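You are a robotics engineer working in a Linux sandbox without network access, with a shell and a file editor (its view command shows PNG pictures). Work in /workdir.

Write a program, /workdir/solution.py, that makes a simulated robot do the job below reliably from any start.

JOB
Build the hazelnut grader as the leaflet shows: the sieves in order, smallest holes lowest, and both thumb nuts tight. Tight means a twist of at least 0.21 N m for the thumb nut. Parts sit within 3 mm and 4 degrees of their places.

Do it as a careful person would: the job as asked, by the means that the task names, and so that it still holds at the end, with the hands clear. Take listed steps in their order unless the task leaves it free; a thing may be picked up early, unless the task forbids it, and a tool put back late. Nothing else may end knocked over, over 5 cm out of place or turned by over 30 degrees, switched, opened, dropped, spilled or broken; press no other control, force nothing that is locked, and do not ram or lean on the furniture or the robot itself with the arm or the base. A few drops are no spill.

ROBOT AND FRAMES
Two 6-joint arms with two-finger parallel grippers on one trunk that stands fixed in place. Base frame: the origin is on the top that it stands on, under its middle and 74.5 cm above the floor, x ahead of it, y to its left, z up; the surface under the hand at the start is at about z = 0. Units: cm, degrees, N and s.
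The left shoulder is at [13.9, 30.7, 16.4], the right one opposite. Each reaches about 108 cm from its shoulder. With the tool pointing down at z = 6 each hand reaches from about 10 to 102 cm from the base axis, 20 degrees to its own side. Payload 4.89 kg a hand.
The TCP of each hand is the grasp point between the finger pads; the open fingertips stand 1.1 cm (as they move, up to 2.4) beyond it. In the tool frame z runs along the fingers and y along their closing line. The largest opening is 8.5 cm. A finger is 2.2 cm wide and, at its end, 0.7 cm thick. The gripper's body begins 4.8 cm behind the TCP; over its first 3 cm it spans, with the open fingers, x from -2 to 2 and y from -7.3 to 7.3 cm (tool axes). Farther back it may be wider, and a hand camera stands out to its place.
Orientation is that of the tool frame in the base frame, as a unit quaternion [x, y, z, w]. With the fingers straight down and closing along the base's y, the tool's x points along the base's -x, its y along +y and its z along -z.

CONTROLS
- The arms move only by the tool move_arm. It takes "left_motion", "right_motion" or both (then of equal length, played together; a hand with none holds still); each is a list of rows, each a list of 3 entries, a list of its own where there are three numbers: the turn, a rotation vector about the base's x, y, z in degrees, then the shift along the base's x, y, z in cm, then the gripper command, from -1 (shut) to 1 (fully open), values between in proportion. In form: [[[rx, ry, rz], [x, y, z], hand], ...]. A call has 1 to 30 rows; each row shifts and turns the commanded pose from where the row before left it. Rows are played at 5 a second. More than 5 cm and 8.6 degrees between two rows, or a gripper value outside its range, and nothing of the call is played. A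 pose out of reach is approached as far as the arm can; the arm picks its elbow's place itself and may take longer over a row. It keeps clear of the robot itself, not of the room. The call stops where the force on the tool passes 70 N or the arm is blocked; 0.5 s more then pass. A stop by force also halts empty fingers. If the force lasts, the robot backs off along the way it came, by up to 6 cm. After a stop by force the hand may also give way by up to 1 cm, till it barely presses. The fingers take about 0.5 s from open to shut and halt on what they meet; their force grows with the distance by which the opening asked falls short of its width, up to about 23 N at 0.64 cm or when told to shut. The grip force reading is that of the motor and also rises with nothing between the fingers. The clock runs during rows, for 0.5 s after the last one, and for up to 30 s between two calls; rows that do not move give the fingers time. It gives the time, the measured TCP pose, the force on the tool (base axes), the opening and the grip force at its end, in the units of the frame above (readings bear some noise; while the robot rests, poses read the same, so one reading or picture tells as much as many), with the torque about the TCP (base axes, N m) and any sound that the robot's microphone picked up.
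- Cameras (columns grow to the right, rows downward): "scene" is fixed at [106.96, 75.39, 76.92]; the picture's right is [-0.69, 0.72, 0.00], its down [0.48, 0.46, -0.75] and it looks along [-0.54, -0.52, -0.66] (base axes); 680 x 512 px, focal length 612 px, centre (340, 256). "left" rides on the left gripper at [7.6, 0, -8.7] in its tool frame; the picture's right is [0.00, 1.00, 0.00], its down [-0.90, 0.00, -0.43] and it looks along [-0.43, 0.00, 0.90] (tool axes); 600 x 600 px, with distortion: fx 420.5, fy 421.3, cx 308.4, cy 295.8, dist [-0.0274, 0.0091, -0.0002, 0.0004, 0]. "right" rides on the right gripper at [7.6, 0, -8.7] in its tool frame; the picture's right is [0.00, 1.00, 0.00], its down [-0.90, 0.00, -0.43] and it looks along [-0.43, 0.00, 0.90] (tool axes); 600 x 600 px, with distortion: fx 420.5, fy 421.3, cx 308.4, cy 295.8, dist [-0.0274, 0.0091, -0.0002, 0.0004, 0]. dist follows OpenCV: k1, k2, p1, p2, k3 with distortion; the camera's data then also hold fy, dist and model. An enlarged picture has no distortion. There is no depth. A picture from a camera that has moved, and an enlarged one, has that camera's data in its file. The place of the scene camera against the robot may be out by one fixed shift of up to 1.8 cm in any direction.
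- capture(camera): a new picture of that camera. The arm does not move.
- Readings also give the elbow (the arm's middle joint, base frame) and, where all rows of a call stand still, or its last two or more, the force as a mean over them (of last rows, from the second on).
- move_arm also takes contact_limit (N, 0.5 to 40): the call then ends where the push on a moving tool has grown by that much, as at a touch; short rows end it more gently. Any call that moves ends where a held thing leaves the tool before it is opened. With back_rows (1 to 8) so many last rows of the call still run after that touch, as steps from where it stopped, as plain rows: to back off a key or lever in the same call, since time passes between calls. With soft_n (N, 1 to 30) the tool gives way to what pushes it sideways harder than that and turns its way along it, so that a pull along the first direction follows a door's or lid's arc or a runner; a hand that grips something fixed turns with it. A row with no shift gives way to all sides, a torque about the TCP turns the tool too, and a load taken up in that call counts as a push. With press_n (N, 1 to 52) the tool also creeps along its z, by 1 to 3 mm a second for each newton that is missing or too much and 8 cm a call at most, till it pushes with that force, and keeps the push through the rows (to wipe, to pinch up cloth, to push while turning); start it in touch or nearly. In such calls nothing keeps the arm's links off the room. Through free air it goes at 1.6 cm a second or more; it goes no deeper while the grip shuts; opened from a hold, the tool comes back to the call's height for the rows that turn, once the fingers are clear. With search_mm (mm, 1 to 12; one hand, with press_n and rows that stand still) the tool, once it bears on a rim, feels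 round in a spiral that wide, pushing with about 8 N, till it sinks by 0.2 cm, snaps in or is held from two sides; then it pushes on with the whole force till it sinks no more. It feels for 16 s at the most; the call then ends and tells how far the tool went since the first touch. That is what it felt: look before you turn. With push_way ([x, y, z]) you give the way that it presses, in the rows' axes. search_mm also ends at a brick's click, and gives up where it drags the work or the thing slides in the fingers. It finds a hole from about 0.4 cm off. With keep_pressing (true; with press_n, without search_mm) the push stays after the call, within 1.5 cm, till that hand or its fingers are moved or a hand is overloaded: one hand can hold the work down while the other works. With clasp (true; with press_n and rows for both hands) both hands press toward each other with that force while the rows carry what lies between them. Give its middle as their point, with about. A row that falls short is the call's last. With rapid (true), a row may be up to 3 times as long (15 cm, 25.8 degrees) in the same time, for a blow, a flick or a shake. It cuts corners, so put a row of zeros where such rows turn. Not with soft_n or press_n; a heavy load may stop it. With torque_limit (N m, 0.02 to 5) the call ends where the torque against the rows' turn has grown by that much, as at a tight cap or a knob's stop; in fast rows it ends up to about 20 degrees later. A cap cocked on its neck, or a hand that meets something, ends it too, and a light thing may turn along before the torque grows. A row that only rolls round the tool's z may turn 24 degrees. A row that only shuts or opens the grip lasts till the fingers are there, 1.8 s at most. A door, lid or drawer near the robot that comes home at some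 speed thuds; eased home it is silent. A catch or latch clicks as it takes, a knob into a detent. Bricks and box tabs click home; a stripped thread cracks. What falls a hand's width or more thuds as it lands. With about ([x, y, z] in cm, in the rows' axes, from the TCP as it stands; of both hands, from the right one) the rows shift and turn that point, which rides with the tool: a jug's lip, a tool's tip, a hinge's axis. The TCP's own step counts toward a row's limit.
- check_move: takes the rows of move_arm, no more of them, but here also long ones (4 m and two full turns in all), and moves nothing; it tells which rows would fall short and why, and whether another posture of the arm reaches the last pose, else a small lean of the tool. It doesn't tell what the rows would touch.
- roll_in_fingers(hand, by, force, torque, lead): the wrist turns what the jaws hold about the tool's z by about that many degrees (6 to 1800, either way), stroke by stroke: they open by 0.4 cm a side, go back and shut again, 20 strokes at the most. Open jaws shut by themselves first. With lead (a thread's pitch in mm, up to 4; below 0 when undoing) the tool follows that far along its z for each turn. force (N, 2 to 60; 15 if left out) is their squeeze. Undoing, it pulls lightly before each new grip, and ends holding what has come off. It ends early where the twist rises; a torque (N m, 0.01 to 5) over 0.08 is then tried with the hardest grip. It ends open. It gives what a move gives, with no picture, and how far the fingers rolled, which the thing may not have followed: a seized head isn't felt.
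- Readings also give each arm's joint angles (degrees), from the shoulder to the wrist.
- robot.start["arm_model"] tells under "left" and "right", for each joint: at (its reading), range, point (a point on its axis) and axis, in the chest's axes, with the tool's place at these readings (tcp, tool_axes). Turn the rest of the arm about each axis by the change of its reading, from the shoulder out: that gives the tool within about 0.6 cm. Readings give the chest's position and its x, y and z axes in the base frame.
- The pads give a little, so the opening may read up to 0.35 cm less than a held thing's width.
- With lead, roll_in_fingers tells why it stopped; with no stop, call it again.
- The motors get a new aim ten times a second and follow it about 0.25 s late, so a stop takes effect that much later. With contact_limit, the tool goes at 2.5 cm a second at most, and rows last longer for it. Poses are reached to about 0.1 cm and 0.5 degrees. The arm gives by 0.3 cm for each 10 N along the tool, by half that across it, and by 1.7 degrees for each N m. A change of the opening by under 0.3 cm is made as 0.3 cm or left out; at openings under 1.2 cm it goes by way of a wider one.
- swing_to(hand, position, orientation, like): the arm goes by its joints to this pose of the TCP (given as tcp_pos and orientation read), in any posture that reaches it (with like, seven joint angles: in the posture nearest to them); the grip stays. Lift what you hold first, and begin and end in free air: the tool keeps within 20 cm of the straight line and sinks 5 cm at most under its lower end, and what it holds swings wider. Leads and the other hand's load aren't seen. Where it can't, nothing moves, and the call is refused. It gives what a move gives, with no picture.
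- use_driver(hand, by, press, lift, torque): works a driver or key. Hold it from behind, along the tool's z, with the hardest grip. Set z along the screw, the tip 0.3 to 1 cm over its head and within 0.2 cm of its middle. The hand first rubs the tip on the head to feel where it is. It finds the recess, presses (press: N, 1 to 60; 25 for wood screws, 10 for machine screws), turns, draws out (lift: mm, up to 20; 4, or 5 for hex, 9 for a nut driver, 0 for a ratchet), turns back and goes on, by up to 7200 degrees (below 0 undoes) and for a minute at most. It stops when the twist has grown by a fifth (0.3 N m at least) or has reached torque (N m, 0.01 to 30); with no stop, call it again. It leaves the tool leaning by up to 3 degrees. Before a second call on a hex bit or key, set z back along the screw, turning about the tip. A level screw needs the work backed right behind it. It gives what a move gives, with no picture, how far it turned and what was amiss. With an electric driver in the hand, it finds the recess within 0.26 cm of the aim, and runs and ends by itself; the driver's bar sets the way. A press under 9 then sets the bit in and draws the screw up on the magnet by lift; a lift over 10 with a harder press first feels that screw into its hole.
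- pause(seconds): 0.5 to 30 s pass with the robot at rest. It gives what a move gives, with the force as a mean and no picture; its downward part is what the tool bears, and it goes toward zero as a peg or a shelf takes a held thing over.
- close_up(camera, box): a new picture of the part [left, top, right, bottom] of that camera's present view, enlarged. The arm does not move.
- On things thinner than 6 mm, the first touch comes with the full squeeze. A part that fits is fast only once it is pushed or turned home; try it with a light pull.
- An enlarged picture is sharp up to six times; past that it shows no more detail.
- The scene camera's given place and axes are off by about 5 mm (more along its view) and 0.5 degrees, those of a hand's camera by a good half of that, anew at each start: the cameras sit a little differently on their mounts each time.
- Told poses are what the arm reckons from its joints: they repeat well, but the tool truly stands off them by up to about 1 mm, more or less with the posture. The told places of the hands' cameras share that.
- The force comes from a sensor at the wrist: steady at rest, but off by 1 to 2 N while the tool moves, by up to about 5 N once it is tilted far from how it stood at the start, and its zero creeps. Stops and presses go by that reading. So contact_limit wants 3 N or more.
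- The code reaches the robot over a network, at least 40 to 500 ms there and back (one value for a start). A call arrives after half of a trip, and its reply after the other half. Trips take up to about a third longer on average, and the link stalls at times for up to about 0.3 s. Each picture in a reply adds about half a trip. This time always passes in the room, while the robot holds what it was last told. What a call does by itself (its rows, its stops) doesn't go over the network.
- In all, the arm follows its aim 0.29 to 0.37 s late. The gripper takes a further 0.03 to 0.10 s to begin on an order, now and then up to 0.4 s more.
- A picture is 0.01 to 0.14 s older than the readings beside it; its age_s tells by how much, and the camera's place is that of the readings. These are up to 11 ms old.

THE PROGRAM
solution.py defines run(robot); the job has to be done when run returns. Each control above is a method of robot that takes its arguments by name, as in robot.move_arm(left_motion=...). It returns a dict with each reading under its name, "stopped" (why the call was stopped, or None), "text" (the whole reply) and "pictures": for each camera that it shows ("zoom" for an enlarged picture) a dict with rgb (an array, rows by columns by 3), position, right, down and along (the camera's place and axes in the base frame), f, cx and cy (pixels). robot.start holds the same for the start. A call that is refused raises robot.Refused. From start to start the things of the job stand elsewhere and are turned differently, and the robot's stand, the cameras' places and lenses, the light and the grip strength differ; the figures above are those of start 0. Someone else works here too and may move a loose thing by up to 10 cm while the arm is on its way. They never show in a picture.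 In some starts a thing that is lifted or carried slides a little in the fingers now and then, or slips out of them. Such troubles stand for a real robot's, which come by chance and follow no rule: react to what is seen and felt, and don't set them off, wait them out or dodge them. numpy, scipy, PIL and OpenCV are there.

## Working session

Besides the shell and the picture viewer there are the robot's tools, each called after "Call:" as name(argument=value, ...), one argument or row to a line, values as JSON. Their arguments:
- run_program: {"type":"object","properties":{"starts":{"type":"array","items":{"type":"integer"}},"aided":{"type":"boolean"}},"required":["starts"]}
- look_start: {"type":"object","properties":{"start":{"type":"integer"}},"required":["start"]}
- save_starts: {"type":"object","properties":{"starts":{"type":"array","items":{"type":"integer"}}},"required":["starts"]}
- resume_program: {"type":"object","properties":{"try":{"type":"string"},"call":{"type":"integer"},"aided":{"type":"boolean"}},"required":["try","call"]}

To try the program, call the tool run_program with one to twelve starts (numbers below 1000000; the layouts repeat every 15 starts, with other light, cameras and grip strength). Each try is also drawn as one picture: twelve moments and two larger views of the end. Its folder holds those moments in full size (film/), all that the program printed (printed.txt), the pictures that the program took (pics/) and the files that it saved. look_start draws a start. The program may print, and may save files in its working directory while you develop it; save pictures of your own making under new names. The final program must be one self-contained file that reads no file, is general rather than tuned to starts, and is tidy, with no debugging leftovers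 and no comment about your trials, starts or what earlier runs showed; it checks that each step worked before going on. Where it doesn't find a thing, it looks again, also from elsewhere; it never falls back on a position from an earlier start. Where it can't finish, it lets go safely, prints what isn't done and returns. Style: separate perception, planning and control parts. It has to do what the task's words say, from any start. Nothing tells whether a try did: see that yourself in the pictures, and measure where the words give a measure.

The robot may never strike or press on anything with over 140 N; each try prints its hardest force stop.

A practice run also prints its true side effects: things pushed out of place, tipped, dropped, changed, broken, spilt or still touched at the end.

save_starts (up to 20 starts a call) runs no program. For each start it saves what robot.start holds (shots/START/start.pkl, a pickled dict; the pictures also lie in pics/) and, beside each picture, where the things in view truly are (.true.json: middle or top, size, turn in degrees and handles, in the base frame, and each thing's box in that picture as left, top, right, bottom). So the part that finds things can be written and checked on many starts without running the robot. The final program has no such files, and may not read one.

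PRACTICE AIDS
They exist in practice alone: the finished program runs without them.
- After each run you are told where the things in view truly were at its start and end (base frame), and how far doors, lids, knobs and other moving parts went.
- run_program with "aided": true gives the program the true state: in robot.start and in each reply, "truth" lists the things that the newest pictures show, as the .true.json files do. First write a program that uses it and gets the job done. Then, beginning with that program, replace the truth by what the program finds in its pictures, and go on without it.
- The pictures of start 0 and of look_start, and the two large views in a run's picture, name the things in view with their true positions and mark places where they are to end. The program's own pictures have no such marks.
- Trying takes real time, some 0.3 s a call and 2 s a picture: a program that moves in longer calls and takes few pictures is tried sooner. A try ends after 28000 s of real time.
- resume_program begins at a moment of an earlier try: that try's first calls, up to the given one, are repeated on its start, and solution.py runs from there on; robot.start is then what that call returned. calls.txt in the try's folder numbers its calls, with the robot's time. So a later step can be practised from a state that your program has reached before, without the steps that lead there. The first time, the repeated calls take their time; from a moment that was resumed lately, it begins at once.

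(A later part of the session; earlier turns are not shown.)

```bash
cd /workdir; cat src/c_planning.py
```

```text
# ======================================================================================
# Planning: the order of the build, grips, viewpoints and paths
# ======================================================================================

SHOULDERS = {"left": np.array([6.0, 42.0]), "right": np.array([6.0, -42.0])}  # the arms' first axes
TRANSIT_HEIGHT = 33.0  # at this height of the TCP every load clears the posts
SURVEY_HEIGHT = 38.0
PARKING = {"left": (42.0, 56.0, SURVEY_HEIGHT), "right": (42.0, -30.0, SURVEY_HEIGHT)}
STATIONS = [(44, 46), (44, -16), (44, 15), (50, 66), (50, -38), (54, 30), (54, 0), (37, 32), (37, -2)]
YAW_LIMIT = 100.0
STEREO_STEP = 4.5  # how far the hand steps to either side for two views of a small thing


@dataclass(frozen=True)
class Step:
    """One part of the leaflet, with the height of its top once it is in place."""
    kind: Kind
    top: float
    post: int = 0  # the end of the stand's x axis that it goes on; 0 for the middle

    @property
    def entry(self):
        """How far above its place the part first meets what takes it."""
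        return self.kind.spigot or POST_TIP - self.top + self.kind.height

    def seat(self, stand):
        return upright(transform(stand, (self.post * POST_OFFSET, 0, self.top)), yaw_of(stand))

    def has_entered(self, frame):
        """Whether a part is far enough in to be let go; what is on a post can only slide down it."""
        if self.post:
            return frame[2, 3] - self.top < self.entry - 0.5
        return frame[2, 3] - self.top < 0.3 and tilt_of(frame) < 3.5

    def is_seated(self, frame, stand):
        return (plan_distance(frame, self.seat(stand)) < 0.45 and abs(frame[2, 3] - self.top) < 0.35
                and tilt_of(frame) < (8.0 if self.kind.small else 2.5))

    def is_placed(self, frame, stand):
        """Whether a part that was let go is where it should be; a nut waits at the start of its thread."""
        if self.kind is NUT:
            return self.has_entered(frame) and plan_distance(frame, self.seat(stand)) < 0.45
        return self.is_seated(frame, stand)


def leaflet_steps():
    steps, top = [], RING_TOP
    for kind in [PAN] + [SIEVE] * SIEVE_COUNT + [LID]:
        top += kind.height - kind.spigot
        steps.append(Step(kind, top))
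    top = POST_SHOULDER + BAR.height
    steps.append(Step(BAR, top))
    for kind in (BUFFER, WASHER, NUT):
        top += kind.height
        steps += [Step(kind, top, -1), Step(kind, top, 1)]
    return steps


def tool_yaw(tool):
    return yaw_of(tool @ pose(np.zeros(3), DOWN))


def open_width(kind):
    """The opening with which the fingers come down around a part."""
    return kind.grip_width + 1.8


def standoff(kind):
    """How far above its grip the hand looks at a part."""
    return 5.0 if kind.small else 9.0


def columns(stand, stack_top, parts):
    """What stands on the bench, as upright cylinders: rows of x, y, radius and top."""
    rows = [(*transform(stand, offset * X)[:2], radius, top) for offset, radius, top in
            [(-POST_OFFSET, POST_RADIUS, POST_TIP), (POST_OFFSET, POST_RADIUS, POST_TIP), (0, 5.0, stack_top)]]
    for part in parts:
        offsets, radius = (np.linspace(-8.1, 8.1, 10), 1.4) if part.kind is BAR else ([0.0], part.kind.radius)
        rows += [(*transform(part.frame, offset * X)[:2], radius, part.frame[2, 3]) for offset in offsets]
    return np.array(rows)


def hand_spheres(side, tool, opening):
    """Spheres that cover the fingers, the hand, its camera and the wrist: rows of x, y, z and radius."""
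    tip, inner = fingertip(opening), opening / 2
    finger = [(0.6, inner + 0.45, tip - 0.5, 0.55), (-0.6, inner + 0.45, tip - 0.5, 0.55),
              (0, inner + 0.6, tip - 1.6, 1.2), (0, inner + 1.0, tip - 4.0, 1.8), (0, 3.2 + inner / 2, -5.5, 2.6)]
    spheres = np.array([(x, sign * y, z, radius) for x, y, z, radius in finger for sign in (-1, 1)]
                       + [(0, 0, -9, 4.8), (0, 0, -14, 4.8), (0, 0, -19, 4.8), (8.3, 0, -10.3, 3.4), (-4, 0, -9, 3.6)])
    spheres[:, :3] = transform(tool, spheres[:, :3])
    wrist = transform(tool, -24.2 * Z)
    reach = wrist[:2] - SHOULDERS[side]
    outward = np.sign(SHOULDERS[side][1])
    bearing = np.degrees(np.arctan2(reach[1], reach[0]) + outward * np.arcsin(min(1.0, 13.3 / np.linalg.norm(reach))))
    links = [(*(wrist - back * heading(bearing) + aside * heading(bearing + 90 * outward)), 5.5)
             for back, aside in ((0, 0), (5, 0), (10, 0), (10, 6), (10, 12.7))]
    return np.vstack([spheres, links])


def clearance(side, tool, opening, obstacles):
    """How far the hand stays from the obstacles and from the leaflet, which leans back behind the work."""
    spheres = hand_spheres(side, tool, opening)
    beside = np.linalg.norm(spheres[:, None, :2] - obstacles[:, :2], axis=2) - obstacles[:, 2]
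    above = spheres[:, None, 2] - obstacles[:, 3]
    gaps = np.hypot(np.maximum(beside, 0), np.maximum(above, 0)).min(axis=1)
    before_leaflet = np.maximum(0.94 * (spheres[:, 0] - 29.0) + 0.35 * spheres[:, 2], spheres[:, 1] - 10.0)
    return float(np.min(np.minimum(gaps, before_leaflet) - spheres[:, 3]))


def grip_choices(part):
    """Tool poses, in a part's frame, that hold it: pan and sieves by the wall, the others by the middle."""
    kind = part.kind
    lift = (fingertip(kind.grip_width) - kind.grip_depth) * Z
    if kind in (PAN, SIEVE):
        return [tool_down(4.8 * heading(bearing) + lift, bearing + quarter)
                for bearing in range(0, 360, 10) for quarter in (-90, 90)]
    return [tool_down(lift, yaw) for yaw in range(0, 360, 180 if kind in (BAR, WASHER) else 15)]


def seat_yaws(part, seat):
    """The yaws that a part may have in its place; sieves keep their labels in one line."""
    if part.kind is SIEVE:
        return [yaw_of(part.frame) + wrapped(yaw_of(seat) - yaw_of(part.frame), 60.0)]
    return yaw_of(seat) + np.arange(0, 360, 180 if part.kind is BAR else 15)


def merit(side, tool, kind, obstacles):
    """Room around the hand counts first, a straight wrist second."""
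    yaw = abs(tool_yaw(tool))
    if yaw > YAW_LIMIT:
        return -np.inf
    return min(clearance(side, tool, open_width(kind), obstacles), 1.5) - 0.002 * yaw


def plan_grip(side, part, seat, obstacles):
    """The grip on a part and its yaw in its place that leave most room at both ends; None without room."""
    options = []
    for grip in grip_choices(part):
        taking = merit(side, part.frame @ grip, part.kind, obstacles)
        if taking > -0.3:
            placing, yaw = max((merit(side, upright(seat[:3, 3], yaw) @ grip, part.kind, obstacles[:2]), yaw)
                               for yaw in seat_yaws(part, seat))
            options.append((min(taking, placing) + 0.3 * max(taking, placing), placing, yaw, grip))
    _, placing, yaw, grip = max(options, key=lambda option: option[0], default=(0, -np.inf, 0, None))
    return (grip, yaw) if placing > -0.3 else None


def raised_clear(side, tools, opening, obstacles):
    """Some tool poses, raised together until the hand has room at each."""
    while min(clearance(side, tool, opening, obstacles) for tool in tools) < 1.0 and tools[0][2, 3] < TRANSIT_HEIGHT:
        tools = [shifted(tool, Z) for tool in tools]
    return tools


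def stereo_poses(tool):
    return [shifted(tool, aside * tool[:3, 1]) for aside in (-STEREO_STEP, STEREO_STEP)]


def calibration_poses(place):
    """Views of one thing from two heights and with the hand rolled both ways."""
    return [tool_down((place[0] + ahead, place[1], height), yaw) for ahead, height, yaw in
            ((8, TRANSIT_HEIGHT, 90), (0, 12, 90), (0, 12, 0), (0, 12, -90), (8, TRANSIT_HEIGHT, -90))]


def route(start, end, height=TRANSIT_HEIGHT):
    """Waypoints that go straight up, across above the posts and straight down."""
    if plan_distance(start, end) < 1.0 and abs(tool_yaw(start) - tool_yaw(end)) < 5:
        return [end]
    return [at_height(start, max(height, start[2, 3])), at_height(end, max(height, end[2, 3])), end]


def motion_rows(start, end, pace):
    """Turns and shifts of equal size between two poses. The yaw never goes round by the back."""
    yaws = tool_yaw(start), tool_yaw(end)
    leans = [turn(-yaw * Z) @ frame[:3, :3] for yaw, frame in zip(yaws, (start, end))]
    spin, lean, shift = yaws[1] - yaws[0], turn_vector(leans[1] @ leans[0].T), end[:3, 3] - start[:3, 3]
    if np.hypot(spin, np.linalg.norm(lean)) < 0.4:  # finer than the arm follows
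        spin, lean = 0.0, np.zeros(3)
    count = int(np.ceil(max(np.linalg.norm(shift) / pace, (abs(spin) + np.linalg.norm(lean)) / 8.0)))
    axes = [turn((yaws[0] + share * spin) * Z) @ turn(share * lean) @ leans[0] for share in np.linspace(0, 1, count + 1)]
    return [(turn_vector(after @ before.T), shift / count) for before, after in zip(axes, axes[1:])]
```

```bash
cd /workdir; sed -n 1,420p src/d_control.py
```

```text
# ======================================================================================
# Control: the arms, and the build with its checks
# ======================================================================================

STILL = (np.zeros(3), np.zeros(3))
TOUCH = 4.0  # the force that ends a careful move
TIGHT = 0.3  # the twist (N m) that the nuts get, with a margin over the 0.21 that they need
ATTEMPTS = 6


class Setback(Exception):
    """A step went wrong in a way that another attempt may mend."""


class Arm:
    """One arm with its gripper and its camera."""

    def __init__(self, robot, side):
        self.robot, self.side = robot, side
        self.note(robot.start)
        self.lens = robot.start["pictures"][side]
        self.told_mount = self.mount = inverse(self.tool) @ told_frame(self.lens)
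        self.asked_opening = FULL_OPENING
        self.load = None  # the part that is held, with its frame in the tool's
        self.taken_at = None  # the tool's pose when it gripped the load

    def note(self, reply):
        self.tool = pose(reply[f"{self.side}_tcp_pos"], Rotation.from_quat(reply[f"{self.side}_orientation"]).as_matrix())
        self.opening = reply[f"{self.side}_grip_width"]
        self.force = np.array(reply[f"{self.side}_wrist_force"])
        return reply

    def call(self, control, **arguments):
        try:
            return getattr(self.robot, control)(**arguments)
        except self.robot.Refused as refusal:
            raise Setback(f"{control} was refused: {refusal}") from refusal

    def play(self, rows, **options):
        """Plays rows of turn and shift; tells why the arm stopped early, if it did."""
        hand = float(np.clip(2 * self.asked_opening / FULL_OPENING - 1, -1, 1))
        rows = [[spin.tolist(), shift.tolist(), hand] for spin, shift in rows]
        for first in range(0, len(rows), 30):
            reply = self.note(self.call("move_arm", **{f"{self.side}_motion": rows[first:first + 30]}, **options))
            self.check_load()
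            if reply["stopped"]:
                return reply["stopped"]
        return None

    def check_load(self):
        if self.load and not self.load.kind.is_held(self.opening):
            name, self.load = self.load.kind.name, None
            raise Setback(f"the {name} slipped out of the fingers")

    def move(self, *waypoints, pace=4.0):
        """Goes through some poses in free air and comes to rest at the last."""
        rows = []
        for start, end in zip((self.tool, *waypoints), waypoints):
            leg = motion_rows(start, end, pace)
            rows += leg + [STILL] * bool(leg)
        stopped = self.play(rows + [STILL] * 2)
        if stopped or np.linalg.norm(self.tool[:3, 3] - waypoints[-1][:3, 3]) > 0.6:
            raise Setback(f"the {self.side} arm fell short: {stopped or 'out of reach'}")

    def travel(self, target):
        self.move(*route(self.tool, target), pace=3.0 if self.load else 4.5)

    def feel(self, target, pace=0.15, limit=TOUCH):
        """Goes slowly toward a pose; tells whether a touch ended the move."""
        return bool(self.play(motion_rows(self.tool, target, pace) + [STILL], contact_limit=limit))

    def rise(self, height=TRANSIT_HEIGHT):
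        if self.tool[2, 3] < height - 0.5:
            self.move(at_height(self.tool, height), pace=3.0)

    def grip(self, opening):
        if opening != self.asked_opening:
            self.asked_opening = opening
            self.play([STILL] * 3)

    def release(self):
        kind, self.load = self.load.kind, None
        self.grip(open_width(kind))

    def put_back(self):
        """Lays the load down where it was taken."""
        self.travel(shifted(self.taken_at, 3.0 * Z))
        self.feel(shifted(self.taken_at, -0.3 * Z), 0.3)
        self.release()

    def screw(self, angle):
        """Rolls the nut between the fingers along its thread; tells whether it became tight."""
        reply = self.note(self.call("roll_in_fingers", hand=self.side, by=angle, torque=TIGHT,
                                    lead=10 * THREAD_PITCH * np.sign(angle)))
        self.asked_opening = self.opening
        print(reply["stopped"], reply["text"][reply["text"].find("chest axes") + 60:], self.tool[:3, 3], tilt_of(self.tool))
        return abs(reply["fingers rolled"]) < abs(angle) - 5

    def holding_at(self, frame):
        """The tool pose that brings the load to a pose."""
        return frame @ inverse(self.load.frame)

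    def look(self, points=None, margin=0.0):
        """A picture of the whole view, or an enlarged one of some points and a margin (cm) around them."""
        if points is None:
            return self.view(self.call("capture", camera=self.side)["pictures"][self.side])
        return self.look_into(Camera(self.lens, self.tool @ self.mount).box_around(np.atleast_2d(points), margin))

    def look_into(self, box):
        return self.view(self.call("close_up", camera=self.side, box=box)["pictures"]["zoom"])

    def look_at(self, kind, frame, margin):
        return self.look(transform(frame, kind.hull()), margin)

    def look_past_load(self, points=None, margin=0.0):
        view = self.look(points, margin)
        if self.load:
            view.cover(transform(view.tool @ self.load.frame, 1.03 * self.load.kind.hull()))
        return view

    def view(self, picture):
        return View(picture, told_frame(picture) @ inverse(self.told_mount), self.mount, self.opening)


class Builder:
    """Keeps track of the kit and takes it through the leaflet's steps."""

    def __init__(self, robot):
        self.arms = {side: Arm(robot, side) for side in SHOULDERS}
        self.stand = None
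        self.loose = []
        self.done, self.to_do = [], leaflet_steps()

    # ---------------------------------------------------------------- the state of the build

    @property
    def stack_top(self):
        return max((step.top for step in self.done if step.kind.spigot), default=0.0)

    @property
    def stand_kind(self):
        """The stand with the stack that hides some of it."""
        return replace(STAND, outline=lambda eye: stand_outline(eye, self.stack_top))

    def obstacles(self, but=None):
        return columns(self.stand, self.stack_top, [part for part in self.loose if part is not but])

    def missing(self, kind):
        return sum(step.kind is kind for step in self.to_do) - sum(part.kind is kind for part in self.loose)

    def arm_for(self, place):
        """The arm on a place's side of the stand; the other one makes way."""
        border = 0.0 if self.stand is None else self.stand[1, 3] - 4.0
        arm = self.arms["left" if place[1] > border else "right"]
        self.park_other(arm)
        return arm

    def park_other(self, arm):
        other = self.arms["right" if arm.side == "left" else "left"]
        parking = tool_down(PARKING[other.side])
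        if plan_distance(other.tool, parking) > 16.0:
            other.travel(parking)

    # ---------------------------------------------------------------- looking

    def stations(self, near=None):
        """Takes a camera to one place above the bench after another, from the one nearest to a y."""
        for place in STATIONS if near is None else sorted(STATIONS[:3], key=lambda at: abs(at[1] - near)) + STATIONS[3:]:
            arm = self.arm_for(place)
            arm.rise()
            arm.grip(FULL_OPENING)
            arm.travel(tool_down((*place, SURVEY_HEIGHT)))
            yield arm

    def find_stand(self):
        for arm in self.stations(near=np.mean(STATIONS, axis=0)[1]):
            view = arm.look()
            for guess in ([] if self.stand is None else [self.stand]) + spot(view, self.stand_kind, 3):
                fit = fit_level([view], self.stand_kind, guess, 0.8, 0.8)
                if fit.support > CLEARLY_SEEN and fit.in_view > 0.6:
                    was = yaw_of(fit.frame if self.stand is None else self.stand)
                    self.stand = upright(fit.frame[:3, 3] * [1, 1, 0], was + wrapped(yaw_of(fit.frame) - was, 180.0))
                    return
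        raise Setback("the stand is nowhere to be seen")

    def has_enough(self, kind):
        """Whether the next part of a kind can be chosen; a sieve only can be when all are known."""
        return self.missing(kind) <= 0 if kind is SIEVE else any(part.kind is kind for part in self.loose)

    def survey(self, kind):
        """Finds anew the loose parts of a kind, and those that are looked for along with them."""
        kinds = next(group for group in GROUPS if kind in group)
        self.loose = [part for part in self.loose if part.kind not in kinds]
        boxes = ([[left, top, left + 240, top + 240] for top in (170, 0) for left in (0, 180, 360)]
                 if kind.small else [[0, 0, 600, 600]])
        for arm in self.stations():
            for box in boxes:
                self.examine(arm, arm.look_into(box), kinds)
                if all(self.missing(each) <= 0 for each in kinds):
                    return
            if self.has_enough(kind):
                return
        raise Setback(f"a {kind.name} is nowhere to be seen")

    def examine(self, arm, view, kinds):
        """Takes a close look at each thing in a view that may be a part not yet known."""
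        guesses = [(fit.support, kind, fit.frame) for kind in kinds if self.missing(kind) > 0
                   for fit in likely_parts(view, kind)]
        for _, kind, guess in sorted(guesses, key=lambda entry: -entry[0]):
            known = [(part.frame, min(part.kind.radius, kind.radius)) for part in self.loose] + [(self.stand, 4.0)]
            if abs(guess[1, 3] - arm.tool[1, 3]) < 20 and all(plan_distance(guess, frame) > apart for frame, apart in known):
                part = identify(arm.look_at(kind, guess, 1.0 if kind.small else 2.0), kinds, guess)
                if part:
                    self.loose.append(part)

    def calibration_sieve(self, arm):
        """The pose of a sieve over which an arm has room to roll its hand."""
        for looker in self.stations(near=SHOULDERS[arm.side][1]):
            roomy = [fit for fit in likely_parts(looker.look(), SIEVE) if fit.support > CLEARLY_SEEN
                     and min(clearance(arm.side, tool, FULL_OPENING, self.obstacles())
                             for tool in calibration_poses(fit.frame[:3, 3])) > 3.0]
            if roomy:
                return max(roomy, key=lambda fit: fit.support).frame
        raise Setback("no sieve lies free")

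    def calibrate(self, arm):
        """Finds how a camera sits on its hand, from several views of one sieve."""
        arm.mount, sightings = arm.told_mount, []
        sieve = self.calibration_sieve(arm)
        self.park_other(arm)
        for tool in calibration_poses(sieve[:3, 3]):
            if max(tool[2, 3], arm.tool[2, 3]) > TRANSIT_HEIGHT - 1:
                arm.travel(tool)
            else:
                arm.move(tool)
            view = arm.look_at(SIEVE, sieve, 1.3)
            fit = fit_level([view], SIEVE, sieve, 1.3, 1.0)
            if fit.support < CLEARLY_SEEN:
                raise Setback("a sieve is no longer where it was")
            sightings.append((view.frame, transform(inverse(view.frame), fit.frame[:3, 3])))
        correction, worst = camera_correction(sightings, MAT + SIEVE.height)
        if worst > 4.0:
            raise Setback("the views of a sieve disagree")
        arm.mount = arm.told_mount @ correction

    def stereo(self, arm, tool, point, margin):
        """Two enlarged views of a point, from either side of a tool pose."""
        views = []
        for each in raised_clear(arm.side, stereo_poses(tool), arm.opening, self.obstacles()):
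            if views:
                arm.move(each)
            else:
                arm.travel(each)
            views.append(arm.look_past_load(point, margin))
        return views

    def find_post(self, arm, post, yaw):
        """The middle of a post's tip."""
        covered_to = max([POST_SHOULDER] + [step.top for step in self.done if step.kind is BAR or step.post == post])
        guess = upright(transform(self.stand, (post * POST_OFFSET, 0, POST_TIP)))
        views = self.stereo(arm, tool_down(guess[:3, 3] + 6.5 * Z, yaw), guess[:3, 3] - 0.8 * Z, 2.0)
        fit = locate(views, lambda eye: post_outline(eye, covered_to), guess, (0.6, 0.6, 0.2, 0, 0, 0), 0.05,
                     (1, 1, 0.3, 0, 0, 0))
        if fit.support < SEEN:
            raise Setback("a post can't be made out")
        return fit.frame[:3, 3]

    def find_nest(self, arm, step, tool):
        """The place of the next part in the stack: on the stand's axis, as near as the rim below lets it."""
        arm.travel(pose(at_height(self.stand, TRANSIT_HEIGHT)[:3, 3] - 5.0 * tool[:3, 0], tool[:3, :3]))
        view = arm.look_past_load()
        stand = fit_level([view], self.stand_kind, self.stand, 0.8, 0.2, 3.0)
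        if stand.support < SEEN:
            raise Setback("the stand is no longer where it was")
        self.stand = at_height(stand.frame, BENCH)
        place = step.seat(self.stand)[:3, 3]
        if not self.done:
            return place
        rim = fit_level([view], self.done[-1].kind, self.done[-1].seat(self.stand), 0.4, 0.3)
        if rim.support < SEEN:
            raise Setback("the top of the stack can't be made out")
        stray = (rim.frame[:3, 3] - place) * [1, 1, 0]
        return place + stray * max(0.0, 1 - 0.06 / max(np.linalg.norm(stray), 1e-6))

    def find_seat(self, arm, step, yaw):
        """The pose that the load is to have, as its own arm's camera sees the stand."""
        tool = arm.holding_at(upright(step.seat(self.stand)[:3, 3], yaw))
        if step.kind.spigot:
            return upright(self.find_nest(arm, step, tool), yaw)
        if step.post:
            return upright(self.find_post(arm, step.post, tool_yaw(tool)) + (step.top - POST_TIP) * Z, yaw)
        first, second = (self.find_post(arm, post, tool_yaw(tool)) for post in (-1, 1))
        if abs(np.linalg.norm(second - first) - 2 * POST_OFFSET) > 0.2:
            raise Setback("the posts can't be made out")
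        self.stand = upright((first + second) / 2 * [1, 1, 0], np.degrees(np.arctan2(*(second - first)[1::-1])))
        return upright(step.seat(self.stand)[:3, 3], yaw + wrapped(yaw_of(self.stand) - yaw, 180.0))

    def measure(self, arm, part, grip):
        """Looks at a part from just above it and corrects its pose."""
        kind = part.kind
        hover = shifted(part.frame @ grip, standoff(kind) * Z)
        if kind.small:
            views = self.stereo(arm, hover, part.frame[:3, 3], 2.2)
        else:
            arm.travel(hover)
            views = [arm.look_at(kind, part.frame, 1.0)]
        fit = fit_level(views, kind, part.frame, 0.9 if kind.small else 1.2, 1.0)
        if fit.support < SEEN:
            raise Setback(f"the {kind.name} is no longer where it was")
        part.frame = rest_direction(views, fit.frame) if kind is WASHER else fit.frame

    def see_load(self, arm):
        """Corrects the pose of the part in the fingers; gives it in the base frame."""
        load = arm.load
        fit = fit_held(arm.look_at(load.kind, arm.tool @ load.frame, 0.9), load.kind, load.frame)
        if fit.support < SEEN:
            raise Setback(f"the {load.kind.name} can't be made out in the fingers")
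        load.frame = fit.frame
        return arm.tool @ load.frame

    def find_in_place(self, arm, step, least):
        """The pose of a step's part if it is in its place or caught on the way there; else None."""
        kind, seat = step.kind, step.seat(self.stand)
        view = arm.look(np.vstack([transform(shifted(seat, rise * Z), kind.hull()) for rise in (0, step.entry)]), 0.8)
        fit = max((fit_askew([view], kind, shifted(seat, rise * Z)) for rise in np.arange(0, step.entry, 1.0)),
                  key=lambda each: each.support)
        print("   placed", np.round(fit.frame[:3, 3] - seat[:3, 3], 2), round(tilt_of(fit.frame), 1), round(fit.support, 2))
        return fit.frame if fit.support > least else None

    def inspect(self, arm, step):
        """Lifts the open hand off a part that it has let go; gives the part's pose."""
        arm.move(shifted(arm.tool, standoff(step.kind) * Z), pace=2.0)
        frame = self.find_in_place(arm, step, SEEN)
        if frame is None:
            raise Setback(f"the {step.kind.name} is not in its place")
        return frame

    def look_over_place(self, step):
        """Finds the stand anew; gives an arm above a step's place and what find_in_place sees there."""
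        self.find_stand()
        arm = self.arm_for(self.stand[:3, 3])
        arm.travel(tool_down(at_height(step.seat(self.stand), TRANSIT_HEIGHT)[:3, 3]))
        return arm, self.find_in_place(arm, step, CLEARLY_SEEN)

    # ---------------------------------------------------------------- handling

    def next_part(self, kind):
        """The loose part to take next: of the sieves the one with the smallest holes."""
        if not self.has_enough(kind):
            self.survey(kind)
        parts = sorted((part for part in self.loose if part.kind is kind), key=lambda part: (part.holes, -part.support))
        if kind is SIEVE and len(parts) > 1 and parts[1].holes - parts[0].holes < 0.04:
            raise Setback("the holes of two sieves can't be told apart")
        return parts[0]

    def choose_grip(self, arm, part, step):
        plan = plan_grip(arm.side, part, step.seat(self.stand), self.obstacles(but=part))
        if plan is None:
            raise Setback(f"there is no room for the fingers at the {part.kind.name}")
        return plan

    def reach_around(self, arm, part, step):
        """Brings the open fingers down around a part; gives the grip and the yaw that the part is to get."""
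        kind = part.kind
        arm.rise()
        arm.grip(open_width(kind))
        grip, yaw = self.choose_grip(arm, part, step)
        self.measure(arm, part, grip)
        if kind.small:
            grip, yaw = self.choose_grip(arm, part, step)
        tool = part.frame @ grip
        arm.move(at_height(tool, arm.tool[2, 3]), shifted(tool, (kind.grip_depth + 1.8) * Z))
        arm.move(shifted(tool, (kind.grip_depth + 0.6) * Z), pace=0.6)
        if fit_level([arm.look_at(kind, part.frame, 0.6)], kind, part.frame, 0.3, 0.3, 2.0).support < SEEN:
            raise Setback(f"the {kind.name} is no longer under the fingers")
        if arm.feel(tool, 0.3) and arm.tool[2, 3] - tool[2, 3] > kind.overhang + 0.3:
            raise Setback(f"the fingers met something at the {kind.name}")
        return grip, yaw

    def take(self, arm, part, step):
        """Grips a part; gives the yaw that it is to have in its place."""
        grip, yaw = self.reach_around(arm, part, step)
        arm.grip(part.kind.grip_to)
        if not part.kind.is_held(arm.opening):
            raise Setback(f"the fingers missed the {part.kind.name}")
        held = inverse(arm.tool) @ part.frame
        held[1, 3] = inverse(grip)[1, 3]
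        arm.load, arm.taken_at = Part(part.kind, held), arm.tool
        self.loose = [other for other in self.loose if other is not part]
        arm.move(shifted(arm.tool, 2.0 * Z), pace=0.6)
        self.see_load(arm)
        return yaw

    def bring_over(self, arm, step, seat):
        """Brings the load to just above where it enters its place."""
        above = arm.holding_at(shifted(seat, (step.entry + 1.6) * Z))
        arm.move(at_height(above, max(arm.tool[2, 3], above[2, 3])), above, pace=3.0)
        self.see_load(arm)
        for gap in (0.9, 0.35):
            arm.move(arm.holding_at(shifted(seat, (step.entry + gap) * Z)), pace=0.4)

    def set_down(self, arm, step, yaw):
        """Lowers the load into its place and lets go of it there."""
        for _ in range(3):
            seat = self.find_seat(arm, step, yaw)
            self.bring_over(arm, step, seat)
            touched = arm.feel(arm.holding_at(shifted(seat, -0.7 * Z)))
            reached = self.see_load(arm)
            print("   down", np.round(reached[:3, 3] - seat[:3, 3], 2), round(tilt_of(reached), 1), touched)
            if touched and step.has_entered(reached):
                return arm.release()
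            arm.move(shifted(arm.tool, (step.entry + 1.0) * Z), pace=0.4)
        raise Setback(f"the {step.kind.name} won't go into its place")

    def free_hands(self):
        """Lays down what is held, lets go of what is pinched and lifts both hands clear."""
        for arm in self.arms.values():
            if arm.load:
```

```bash
cd /workdir; sed -n 420,900p src/d_control.py
```

```text
            if arm.load:
                arm.put_back()
            if arm.asked_opening < arm.opening - 0.1:
                arm.grip(arm.opening + 1.2)
            arm.rise()

    # ---------------------------------------------------------------- the steps

    def install(self, step, part):
        """Takes a part to its place; gives the arm that did it and the part's pose there."""
        arm = self.arm_for(part.frame[:3, 3])
        self.set_down(arm, step, self.take(arm, part, step))
        frame = self.inspect(arm, step)
        if not step.is_placed(frame, self.stand):
            raise Setback(f"the {step.kind.name} sits askew")
        return arm, frame

    def tighten(self, arm, step, frame):
        """Runs a nut down its thread till it is tight on its washer."""
        nut = Part(NUT, upright(frame[:3, 3], yaw_of(frame)))
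        self.reach_around(arm, nut, step)
        turns = (nut.frame[2, 3] - step.top) / THREAD_PITCH + 3
        tight = arm.screw(min(1800.0, 360 * turns)) or arm.screw(1080.0)
        if not step.is_seated(self.inspect(arm, step), self.stand) or not tight:
            raise Setback("a thumb nut is not tight on its washer")

    def do_step(self, step, resumed):
        """One attempt at a step. A resumed one begins with a look at how far the last one got."""
        arm, frame = self.look_over_place(step) if resumed else (None, None)
        if frame is None:
            arm, frame = self.install(step, self.next_part(step.kind))
        elif not step.is_placed(frame, self.stand):
            arm, frame = self.install(step, Part(step.kind, frame))
        if step.kind is NUT:
            self.tighten(arm, step, frame)

    def retry(self, action):
        """Does an action, which is told whether it follows a setback; then nothing is taken to be where it was."""
        for attempt in range(ATTEMPTS):
            try:
                if attempt:
                    self.free_hands()
                    self.loose = []
                return action(attempt > 0)
            except Setback as setback:
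                if attempt == ATTEMPTS - 1:
                    raise
                print(f"Setback: {setback}.")

    def prepare(self):
        for arm in self.arms.values():
            arm.rise(SURVEY_HEIGHT)
        self.retry(lambda _: self.find_stand())
        for arm in self.arms.values():
            self.retry(lambda _: self.calibrate(arm))

    def advance(self):
        self.retry(lambda resumed: self.do_step(self.to_do[0], resumed))
        self.done.append(self.to_do.pop(0))

    def withdraw(self):
        self.free_hands()
        for side, arm in self.arms.items():
            arm.travel(tool_down(PARKING[side]))


def run(robot):
    builder = Builder(robot)
    try:
        builder.prepare()
        while builder.to_do:
            builder.advance()
        print("The grader is built and both thumb nuts are tight.")
    except Setback as setback:
        print(f"Giving up: {setback}. Not done: {', '.join(step.kind.name for step in builder.to_do)}.")
    try:
        builder.retry(lambda _: builder.withdraw())
    except Setback as setback:
        print(f"The hands could not withdraw: {setback}.")
```

```bash
cd /workdir; ls runs runs/014_start22 | head -80; cat dev/replay.py; cat dev/fits.py; cat dev/build.py; cat dev/wrap.py; cat dev/ed.py; cat dev/h.py; cat dev/k1.py
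```

```text
runs:
002_start1
003_start1
004_start13
005_start2
006_start5
007_start0
008_start1
009_start1
010_start1
011_start1
012_start3
012_start4
012_start6
012_start7
013_start1
014_start15
014_start17
014_start18
014_start19
014_start20
014_start21
014_start22
014_start23
014_start24
014_start25

runs/014_start22:
calls.txt
film
film.png
log.txt
pics
printed.txt
rec.pkl
solution.py
state_0.pkl
state_1.pkl
state_2.pkl
state_3.pkl
state_4.pkl
state_5.pkl
state_6.pkl
state_x.pkl
# replay.py run [first last]: replays a recorded try through the current code; lists and draws the fits made in a range of calls
import sys,pickle,glob,time,os
import numpy as np, cv2
os.chdir('/workdir/tmp'); sys.path.insert(0,'/workdir/dev')
import h as H
S=H.S
exec(open('/workdir/dev/wrap.py').read(),S.__dict__)
def unpack(rep):
    d=dict(rep); d['pictures']={k:{**v,'rgb':cv2.imdecode(v['rgb'],1)} if v['rgb'].ndim<3 else v for k,v in rep['pictures'].items()}; return d
def folder(run):
    a,_,b=str(run).partition('_'); return glob.glob(f'/workdir/runs/{int(a):03d}_start{b or "*"}')[0]
def load(run):
    f=open(folder(run)+'/rec.pkl','rb'); out=[]
    while True:
        try: out.append(pickle.load(f))
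        except EOFError: return out[0] if isinstance(out[0],list) else out
def state(run,name): return pickle.load(open(folder(run)+f'/state_{name}.pkl','rb'))
def getview(run,i,name=0,log=None):
    log=log or load(run); st=state(run,name); nm,k,rep=log[i]; side=k['camera']; pic=list(unpack(rep)['pictures'].values())[0]
    w=next(r[side+'_grip_width'] for _,_,r in log[i::-1] if side+'_grip_width' in r)
    return S.View(pic,S.told_frame(pic)@S.inverse(st['arms'][side][0]),st['arms'][side][1],w)
def truth(log,i,*names): return [(t['name'],t['centre'],t['yaw'],t['tilt'],t['foot_top_z']) for t in log[i][2].get('truth',[]) if any(n in t['name'] for n in names)]
if __name__=='__main__':
    log=load(sys.argv[1]); a,b=int(sys.argv[2]),int(sys.argv[3])
    for i in range(a,min(b+1,len(log))):
        nm,k,r=log[i]; side=k.get('camera') or k.get('hand') or ('left' if 'left_motion' in k else 'right')
        if 't' in r and side+'_tcp_pos' in r:
            T=H.readpose(r,side)
            print(i,nm[:5],side[0],r['t'],r[side+'_tcp_pos'],'yaw %.1f tilt %.1f'%(S.tool_yaw(T),S.tilt_of(T)),'w',r[side+'_grip_width'],'F',r[side+'_wrist_force'],'T',r[side+'_torque'],(r['stopped'] or '')[:60],*([truth(log,i,*sys.argv[4:])] if sys.argv[4:] else []))
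        else: print(i,nm,side[0],k.get('box',''),*([truth(log,i,*sys.argv[4:])] if sys.argv[4:] else []))
# fits.py run [show calls...]: replays a try through the current code, listing the top-level fits
from replay import *
run=sys.argv[1]; show=[int(a) for a in sys.argv[2:] if a.isdigit()]; quiet='q' in sys.argv
log=load(run)
class Fake:
    Refused=RuntimeError
    def __init__(s): s.i=0; s.start=unpack(log[0][2])
    def __getattr__(s,name):
        def f(**k):
            s.i+=1
            if s.i>=len(log) or (show and quiet and s.i>max(show)+1): raise KeyboardInterrupt
            assert log[s.i][0]==name,(s.i,name,log[s.i][0]); return unpack(log[s.i][2])
        return f
fake=Fake(); depth=[0]; ims={}
def spy(name,outl):
    fn=getattr(S,name)
    def g(*a,**k):
        depth[0]+=1; t=time.time()
        try: r=fn(*a,**k)
        finally: depth[0]-=1
        if depth[0]==0 and r is not None:
            views=a[0] if isinstance(a[0],list) else [a[0]]; fr=views[0].tool@r.frame if name=='fit_held' else r.frame
            o=outl(a,r); nm=getattr(a[1],'name',getattr(getattr(r,'kind',0),'name',getattr(o,'__name__','')))
            extra=' d '+str((r.frame[:3,3]-a[2][:3,3]).round(2))
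            if not quiet or fake.i in show: print(fake.i,name[:8],nm[:9],r.frame[:3,3].round(2),'y%.1f t%.1f s%.2f v%.2f'%(S.yaw_of(fr),S.tilt_of(fr),r.support,getattr(r,'in_view',1)),extra,'%.1fs'%(time.time()-t))
            if fake.i in show:
                for v in views: ims.setdefault((fake.i,id(v)),(v,[]))[1].append((o,fr))
        return r
    setattr(S,name,g)
spy('fit_askew',lambda a,r:a[1].outline); spy('locate',lambda a,r:a[1]); spy('fit_level',lambda a,r:a[1].outline); spy('fit_held',lambda a,r:a[1].outline); spy('identify',lambda a,r:r.kind.outline)
lp=S.likely_parts
def lp2(v,k):
    depth[0]+=1; t=time.time(); r=lp(v,k); depth[0]-=1
    if r and not quiet: print(fake.i,'likely',k.name,[(*f.frame[:2,3].round().astype(int).tolist(),round(f.support,2)) for f in r],'%.1fs'%(time.time()-t))
    if fake.i in show: ims.setdefault((fake.i,id(v)),(v,[]))[1].extend((k.outline,f.frame) for f in r)
    return r
S.likely_parts=lp2
cc=S.camera_correction
def cc2(*a):
    r=cc(*a); print('calibration',r[0][:3,3],S.turn_vector(r[0][:3,:3]),round(r[1],2)); return r
S.camera_correction=cc2
S.DEV['state']=log[0][1].get('state'); S.DEV['write']=False; S._mark=lambda b,r,n:quiet or print('==',n)
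S._tb=type('T',(),{'format_exc':staticmethod(lambda:repr(sys.exc_info()[1]))})
if quiet: S.print=lambda *a:0
S.run(fake)
if ims: H.sheet([H.draw(v,it) for v,it in ims.values()],min(4,len(ims)),'/workdir/tmp/m.png',480 if len(ims)>3 else None)
# usage: build.py [final] [stop=N] [state=path] [hook=file]
import sys,glob
src=''.join(open(f).read() for f in sorted(glob.glob('/workdir/src/[a-e]_*.py')))
a=dict(x.split('=') if '=' in x else (x,1) for x in sys.argv[1:])
if 'final' not in a:
    src+=open('/workdir/dev/wrap.py').read()
    if 'attempts' in a: src+=f"DEV['attempts']={a['attempts']}\n"
    if 'stop' in a: src+=f"DEV['stop_after']={a['stop']}\n"
    if 'state' in a: src+=f"DEV['state']={open(a['state'],'rb').read()!r}\n"
    if 'hook' in a: src+=open(a['hook']).read()+"\nDEV['hook']=hook\n"
compile(src,'solution.py','exec'); open('/workdir/solution.py','w').write(src); print(len(src.splitlines()),'lines')


# ---- dev wrapper ----
import pickle as _pk, os as _os, time as _tm, traceback as _tb, sys as _sys
DEV = dict(stop_after=None, state=None, hook=None)
import builtins as _bi
def print(*a):
    if not DEV.get('write', True): return _bi.print(*a)
    with open('log.txt', 'a') as f: _bi.print(*a, file=f)
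    if str(a[0]).startswith(('Setback', 'Giv', '== end', '== x')): _bi.print(str(a[0])[:70])
class _Log:
    def __init__(s): s.n = 0; s.f = open('rec.pkl', 'wb') if DEV.get('write', True) else None
    def __len__(s): return s.n
    def append(s, e):
        s.n += 1
        if s.f: _pk.dump(e, s.f); s.f.flush()
class _Rec:
    def __init__(s, r):
        s._r = r; s.Refused = r.Refused; s.start = r.start; s.log = _Log(); s.t = r.start.get('t'); s.truth = r.start.get('truth')
        s.log.append(('start', {'state': DEV['state']}, s._strip(r.start)))
    def _strip(s, rep):
        if not s.log.f: return None
        d = dict(rep); d['pictures'] = {k: {**v, 'rgb': cv2.imencode('.png', v['rgb'], [cv2.IMWRITE_PNG_COMPRESSION, 1])[1]} for k, v in rep.get('pictures', {}).items() if k != 'scene' and v['rgb'].size}
        return d
    def __getattr__(s, name):
        def f(**k):
            rep = getattr(s._r, name)(**k); s.log.append((name, k, s._strip(rep))); s.t = rep.get('t', s.t)
            if rep.get('stopped') and 'as much as was asked' not in rep['stopped'] and name != 'roll_in_fingers': print('   stop', len(s.log) - 1, name, rep['stopped'][:90])
            return rep
        return f
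def _state(b):
    P = lambda p: p and (p.kind.name, p.frame, p.support, p.holes)
    return dict(stand=b.stand, loose=[P(p) for p in b.loose], done=len(b.done),
                arms={k: (a.told_mount, a.mount, a.asked_opening, P(a.load), {**a.lens, 'rgb': np.zeros((600, 600, 0))}, a.tool, a.opening) for k, a in b.arms.items()})
def _restore(robot, st):
    K = {k.name: k for g in GROUPS for k in g}; P = lambda p: p and Part(K[p[0]], *p[1:])
    robot.start = dict(robot.start); robot.start['pictures'] = {k: v[4] for k, v in st['arms'].items()}
    if 'left_tcp_pos' not in robot.start: robot.start.update({k: v for k, v in robot.pause(seconds=.5).items() if k != 'pictures'})
    b = Builder(robot); b.stand = st['stand']; b.loose = [P(p) for p in st['loose']]
    for _ in range(st['done']): b.done.append(b.to_do.pop(0))
    for k, v in st['arms'].items():
        a = b.arms[k]; a.told_mount, a.mount, a.asked_opening = v[:3]; a.load = P(v[3])
    return b
def _mark(b, rec, name):
    _pk.dump(_state(b), open(f'state_{name}.pkl', 'wb')); print(f'== {name} call {len(rec.log) - 1} t {rec.t}')
def run(robot):
    rec = _Rec(robot); b = None; globals()['ATTEMPTS'] = DEV.get('attempts', ATTEMPTS)
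    try:
        if DEV['state']:
            b = _restore(rec, _pk.loads(DEV['state']))
        else:
            b = Builder(rec); b.prepare(); _mark(b, rec, 0)
        if DEV['hook']: DEV['hook'](b, rec)
        else:
            while b.to_do and len(b.done) != DEV['stop_after']:
                b.advance(); _mark(b, rec, len(b.done))
            if not b.to_do: b.withdraw(); _mark(b, rec, 'end')
    except BaseException:
        print(_tb.format_exc()[-900:])
        if b: _mark(b, rec, 'x')
def edit(p,*pairs):
    p='/workdir/src/'+p; s=open(p).read()
    for a,b in pairs:
        assert a in s,(p,a[:60]); s=s.replace(a,b)
    open(p,'w').write(s)
def between(p,a,b,new):
    p='/workdir/src/'+p; s=open(p).read(); i=s.index(a); j=s.index(b,i) if b else len(s); open(p,'w').write(s[:i]+new+s[j:])
import sys,pickle,glob,json,time,os
import numpy as np, cv2
src=''.join(open(f).read() for f in sorted(glob.glob('/workdir/src/[a-e]_*.py')))
open('/workdir/tmp/sol_mod.py','w').write(src); sys.path.insert(0,'/workdir/tmp')
from sol_mod import *
import sol_mod as S
np.set_printoptions(precision=3,suppress=True,linewidth=170)
def readpose(r,h): return pose(r[h+'_tcp_pos'],Rotation.from_quat(r[h+'_orientation']).as_matrix())
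def mount0(start,h):
    d=pickle.load(open(f'/workdir/shots/{start}/start.pkl','rb')); return inverse(readpose(d,h))@told_frame(d['pictures'][h])
def xview(run,name,start,corr=np.zeros(6)):
    d=pickle.load(open(f'/workdir/runs/{run}/x_{name}.pkl','rb')); d['rgb']=cv2.imread(f'/workdir/runs/{run}/x_{name}.png')[...,::-1].copy()
    h=d['cam']; m=mount0(start,h); tool=told_frame(d)@inverse(m)
    return View(d,tool,m@pose(corr[:3],turn(np.degrees(corr[3:]))),d['read'][h+'_grip_width'])
def draw(view,items,path=None,mask=True):
    im=np.clip(view.image,0,255).astype(np.uint8).copy()
    if mask:
        cs,_=cv2.findContours(view.free,cv2.RETR_LIST,cv2.CHAIN_APPROX_NONE); cv2.drawContours(im,cs,-1,(0,255,255),1)
    for outline,frame in items:
        pts,px,n=outline_in_view(view,outline,frame); ok=view.sees(px)
        if not ok.any(): continue
        tol=max(1,.014*view.scale(pts.mean(0)))
        off,c,lw=nearest_edges(view,px,n,1.8*tol); c=c*(lw<.35*c)
        for p,o,k,s in zip(px,off,c,ok):
            if s: cv2.circle(im,tuple(np.round(p*16).astype(int)),16,(0,255,0) if abs(o)<tol and k>view.faint else (255,0,255),-1,cv2.LINE_AA,4)
    if path: cv2.imwrite(path,im[...,::-1])
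    return im
def sheet(ims,cols,path,size=None):
    if size: ims=[cv2.resize(i,(size,size),interpolation=cv2.INTER_AREA) for i in ims]
    while len(ims)%cols: ims.append(np.zeros_like(ims[0]))
    cv2.imwrite(path,np.vstack([np.hstack(ims[i:i+cols]) for i in range(0,len(ims),cols)])[...,::-1])
def desc(f): return f"{f.frame[:3,3]} yaw {yaw_of(f.frame):.2f} tilt {tilt_of(f.frame):.2f} sup {f.support:.2f} vis {f.in_view:.2f}"
def hook(b, rec):
    b.to_do = [b.to_do[i] for i in (0, 2, 4, 1, 3, 5)]
    b.survey(GROUPS[2])
    while len(b.done) < 13:
        b.advance(); _mark(b, rec, len(b.done))
    arm = b.arms['left']
    w = b.next_part(WASHER); step = b.to_do[1]
    b.take(arm, w, step); arm.travel(shifted(arm.taken_at, (-6, 0, 1.0))); arm.release(); arm.rise()
    b.loose = []; b.to_do = b.to_do[:2]; b.to_do.append(step); b.to_do.pop(1)
    w = b.next_part(WASHER); print('flat', w.frame[:3, 3], w.support)
    b.take(arm, w, step); print('took', arm.opening, arm.taken_at[:3, 3], arm.load.frame[:3, 3]); arm.rise(); b.see_load(arm); print(arm.opening, arm.load.frame[:3, 3], tilt_of(arm.load.frame))
    arm.put_back(); b.withdraw()
```

```bash
cd /workdir; cat runs/014_start22/log.txt | cut -c1-250; head -c 3000 tmp/f22.txt
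```

```text
== 0 call 29 t 69.4
   down [-0.06 -0.02  0.04] 0.1 True
   placed [0.06 0.   0.04] 0.2 0.66
== 1 call 63 t 159.8
   down [ 0.01 -0.04  0.02] 0.2 True
   placed [ 0.15 -0.01  0.05] 0.2 0.94
== 2 call 84 t 209.5
   down [ 0.06 -0.03  0.05] 0.0 True
   placed [ 0.25 -0.02  0.03] 0.1 0.94
== 3 call 106 t 261.2
   down [ 0.02 -0.02  0.  ] 0.2 True
   placed [ 0.32 -0.02  0.06] 0.1 0.96
== 4 call 128 t 315.0
   down [ 0.05 -0.02  0.04] 0.0 True
   placed [ 0.37 -0.03  0.04] 0.1 0.94
== 5 call 149 t 365.4
   down [0.02 0.01 0.04] 0.0 True
   placed [0.45 0.05 0.05] 0.1 0.9
== 6 call 171 t 418.9
   down [ 0.01 -0.06  0.02] 0.2 True
   placed [0.55 0.06 0.06] 0.1 0.9
Setback: the sieve sits askew.
   placed [0.54 0.05 0.04] 0.2 0.78
   down [-0.04  0.01  0.01] 0.1 True
   placed [0.51 0.07 0.05] 0.1 0.9
Setback: the sieve sits askew.
   placed [0.47 0.02 0.04] 0.2 0.79
   down [-0.02 -0.03 -0.01] 0.1 True
   placed [0.51 0.03 0.03] 0.1 0.9
Traceback (most recent call last):
  File "solution.py", line 1438, in run
    b.advance(); _mark(b, rec, len(b.done))
    ~~~~~~~~~^^
  File "solution.py", line 1361, in advance
    self.retry(lambda resumed: self.do_step(self.to_do[0], resumed))
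    ~~~~~~~~~~^^^^^^^^^^^^^^^^^^^^^^^^^^^^^^^^^^^^^^^^^^^^^^^^^^^^^^
  File "solution.py", line 1347, in retry
    return action(attempt > 0)
  File "solution.py", line 1361, in <lambda>
    self.retry(lambda resumed: self.do_step(self.to_do[0], resumed))
                               ~~~~~~~~~~~~^^^^^^^^^^^^^^^^^^^^^^^^
  File "solution.py", line 1336, in do_step
    arm, frame = self.install(step, Part(step.kind, frame))
                 ~~~~~~~~~~~~^^^^^^^^^^^^^^^^^^^^^^^^^^^^^^
  File "solution.py", line 1318, in install
    raise Setback(f"the {step.kind.name} sits askew")
<run_path>.Setback: the sieve sits askew

== x call 247 t 589.6
5 fit_leve stand [46.85 15.39 -0.54] y88.2 t0.0 s0.81 v1.00  d [ 0.02  0.19 -0.54] 0.2s
7 likely sieve [(38, 47, 0.86), (51, 47, 0.65), (51, 34, 0.71), (38, 34, 0.39), (46, 17, 0.37)] 2.0s
9 fit_leve sieve [37.85 47.43  3.16] y0.0 t0.0 s0.97 v1.00  d [-0.38  0.21 -0.1 ] 0.2s
11 fit_leve sieve [37.87 47.36  3.1 ] y0.0 t0.0 s0.97 v1.00  d [-0.36  0.14 -0.15] 0.3s
13 fit_leve sieve [38.25 47.09  3.1 ] y0.0 t0.0 s0.90 v1.00  d [ 0.02 -0.13 -0.16] 0.3s
15 fit_leve sieve [37.96 46.7   3.06] y0.0 t0.0 s0.97 v1.00  d [-0.28 -0.52 -0.2 ] 0.3s
17 fit_leve sieve [38.01 46.81  3.08] y0.0 t0.0 s0.97 v1.00  d [-0.22 -0.41 -0.18] 0.2s
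calibration [-0.072 -0.043 -0.684] [-0.028  0.097 -0.466] 0.51
19 likely sieve [(39, -4, 0.77), (39, -26, 0.81), (50, -15, 0.75), (61, -26, 0.66), (61, -4, 0.61)] 1.9s
21 fit_leve sieve [ 38.46 -25.78   3.49] y0.0 t0.0 s0.95 v1.00  d [-0.51  0.18  0.1 ] 0.2s
23 fit_leve sieve [ 38.48 -25.82   3.47] y0.0 t0.0 s0.95 v1.00  d [-0.49  0.14  0.08] 0.3s
25 fit_leve sieve [ 38.96 -26.04   3.44] y0.0 t0.0 s0.97 v1.00  d [-0.01 -0.08  0.05] 0.3s
27 fit_leve sieve [ 38.71 -26.52   3.42] y0.0 t0.0 s0.95 v1.00  d [-0.26 -0.56  0.03] 0.3s
29 fit_leve sieve [ 38.77 -26.5    3.43] y0.0 t0.0 s0.93 v1.00  d [-0.2  -0.55  0.04] 0.2s
calibration [-0.093 -0.193 -0.38 ] [ 0.042 -0.059 -0.141] 0.36
== 0
31 likely sieve [(51, 47, 0.67), (38, 47, 0.93), (51, 34, 0.72), (38, 34, 0.49)] 1.7s
31 likely catch pan [(51, 47, 0.55), (38, 47, 0.9), (51, 34, 0.62), (38, 34, 0.69), (46, 16, 0.36)] 1.4s
31 likely lid [(52, 47, 0.54), (51, 33, 0.62), (38, 47, 0.65), (38, 33, 1.0)] 1.9s
32 identify lid [37.96 33.52  3.31] y0.0 t0.0 s0.99 v1.00  d [-0.02  0.03  0.23] 0.7s
33 identify sieve [37.93 47.07  3.74] y30.0 t0.0 s1.00 v1.00  d [ 0.    0.   -0.07] 2.9s
34 identify sieve [50.94 33.61  3.68] y-30.0 t0.0 s0.97 v1.00  d [-0.05  0.03  0.05] 3.0s
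35 identify sieve [50.91 47.1   3.71] y-29.9 t0.0 s0.94 v1.00  d [ 0.03 -0.   -0.16] 2.9s
37 likely sieve [(39, -4, 0.78), (39, -26, 0.82), (50, -15, 0.78), (61, -26, 0.66), (61, -4, 0.64)] 1.7s
37 likely catch pan [(39, -4, 0.69), (39, -26, 0.77), (50, -15, 0.69), (61, -26, 0.61), (61, -4, 0.73)] 1.4s
38 identify sieve [ 38.63 -26.14   3.72] y29.4 t0.0 s0.96 v1.00  d [-0.01  0.02  0.03] 2.8s
39 identify sieve [ 49.71 -15.24   3.76] y29.4 t0.0 s0.94 v1.00  d [-0.05 -0.01  0.1 ] 2.8s
40 identify sieve [38.81 -4.16  3.78] y29.7 t0.0 s0.93 v1.00  d [-0.01 -0.   -0.01] 2.9s
41 identify catch pan [60.78 -4.35  3.82] y0.0 t0.0 s0.78 v1.00  d [-0.1  -0.04  0.17] 2.8s
42 identify sieve [ 60.64 -26.33   3.71] y29.4 t0.0 s0.95 v1.00  d [ 0.04 -0.03 -0.09] 2.7s
45 fit_leve catch pan [60.85 -4.41  3.72] y0.0 t0.0 s0.78 v0.91  d [ 0.07 -0.06 -0.1 ] 0.2s
48 fit_leve catch pan [60.88 -4.41  3.69] y0.0 t0.0 s0.74 v0.78  d [ 0.02  0.   -0.04] 0.1s
52 fit_held catch pan [-0.11 -4.74  1.17] y0.0 t0.6 s0.79 v0.52  d [-0.11  0.06  0.1 ] 0.2s
54 fit_leve stand [46.56 15.36  0.05] y89.1 t0.0 s0.90 v0.79  d [-0.29 -0.03  0.05] 0.2s
56 fit_held catc
```

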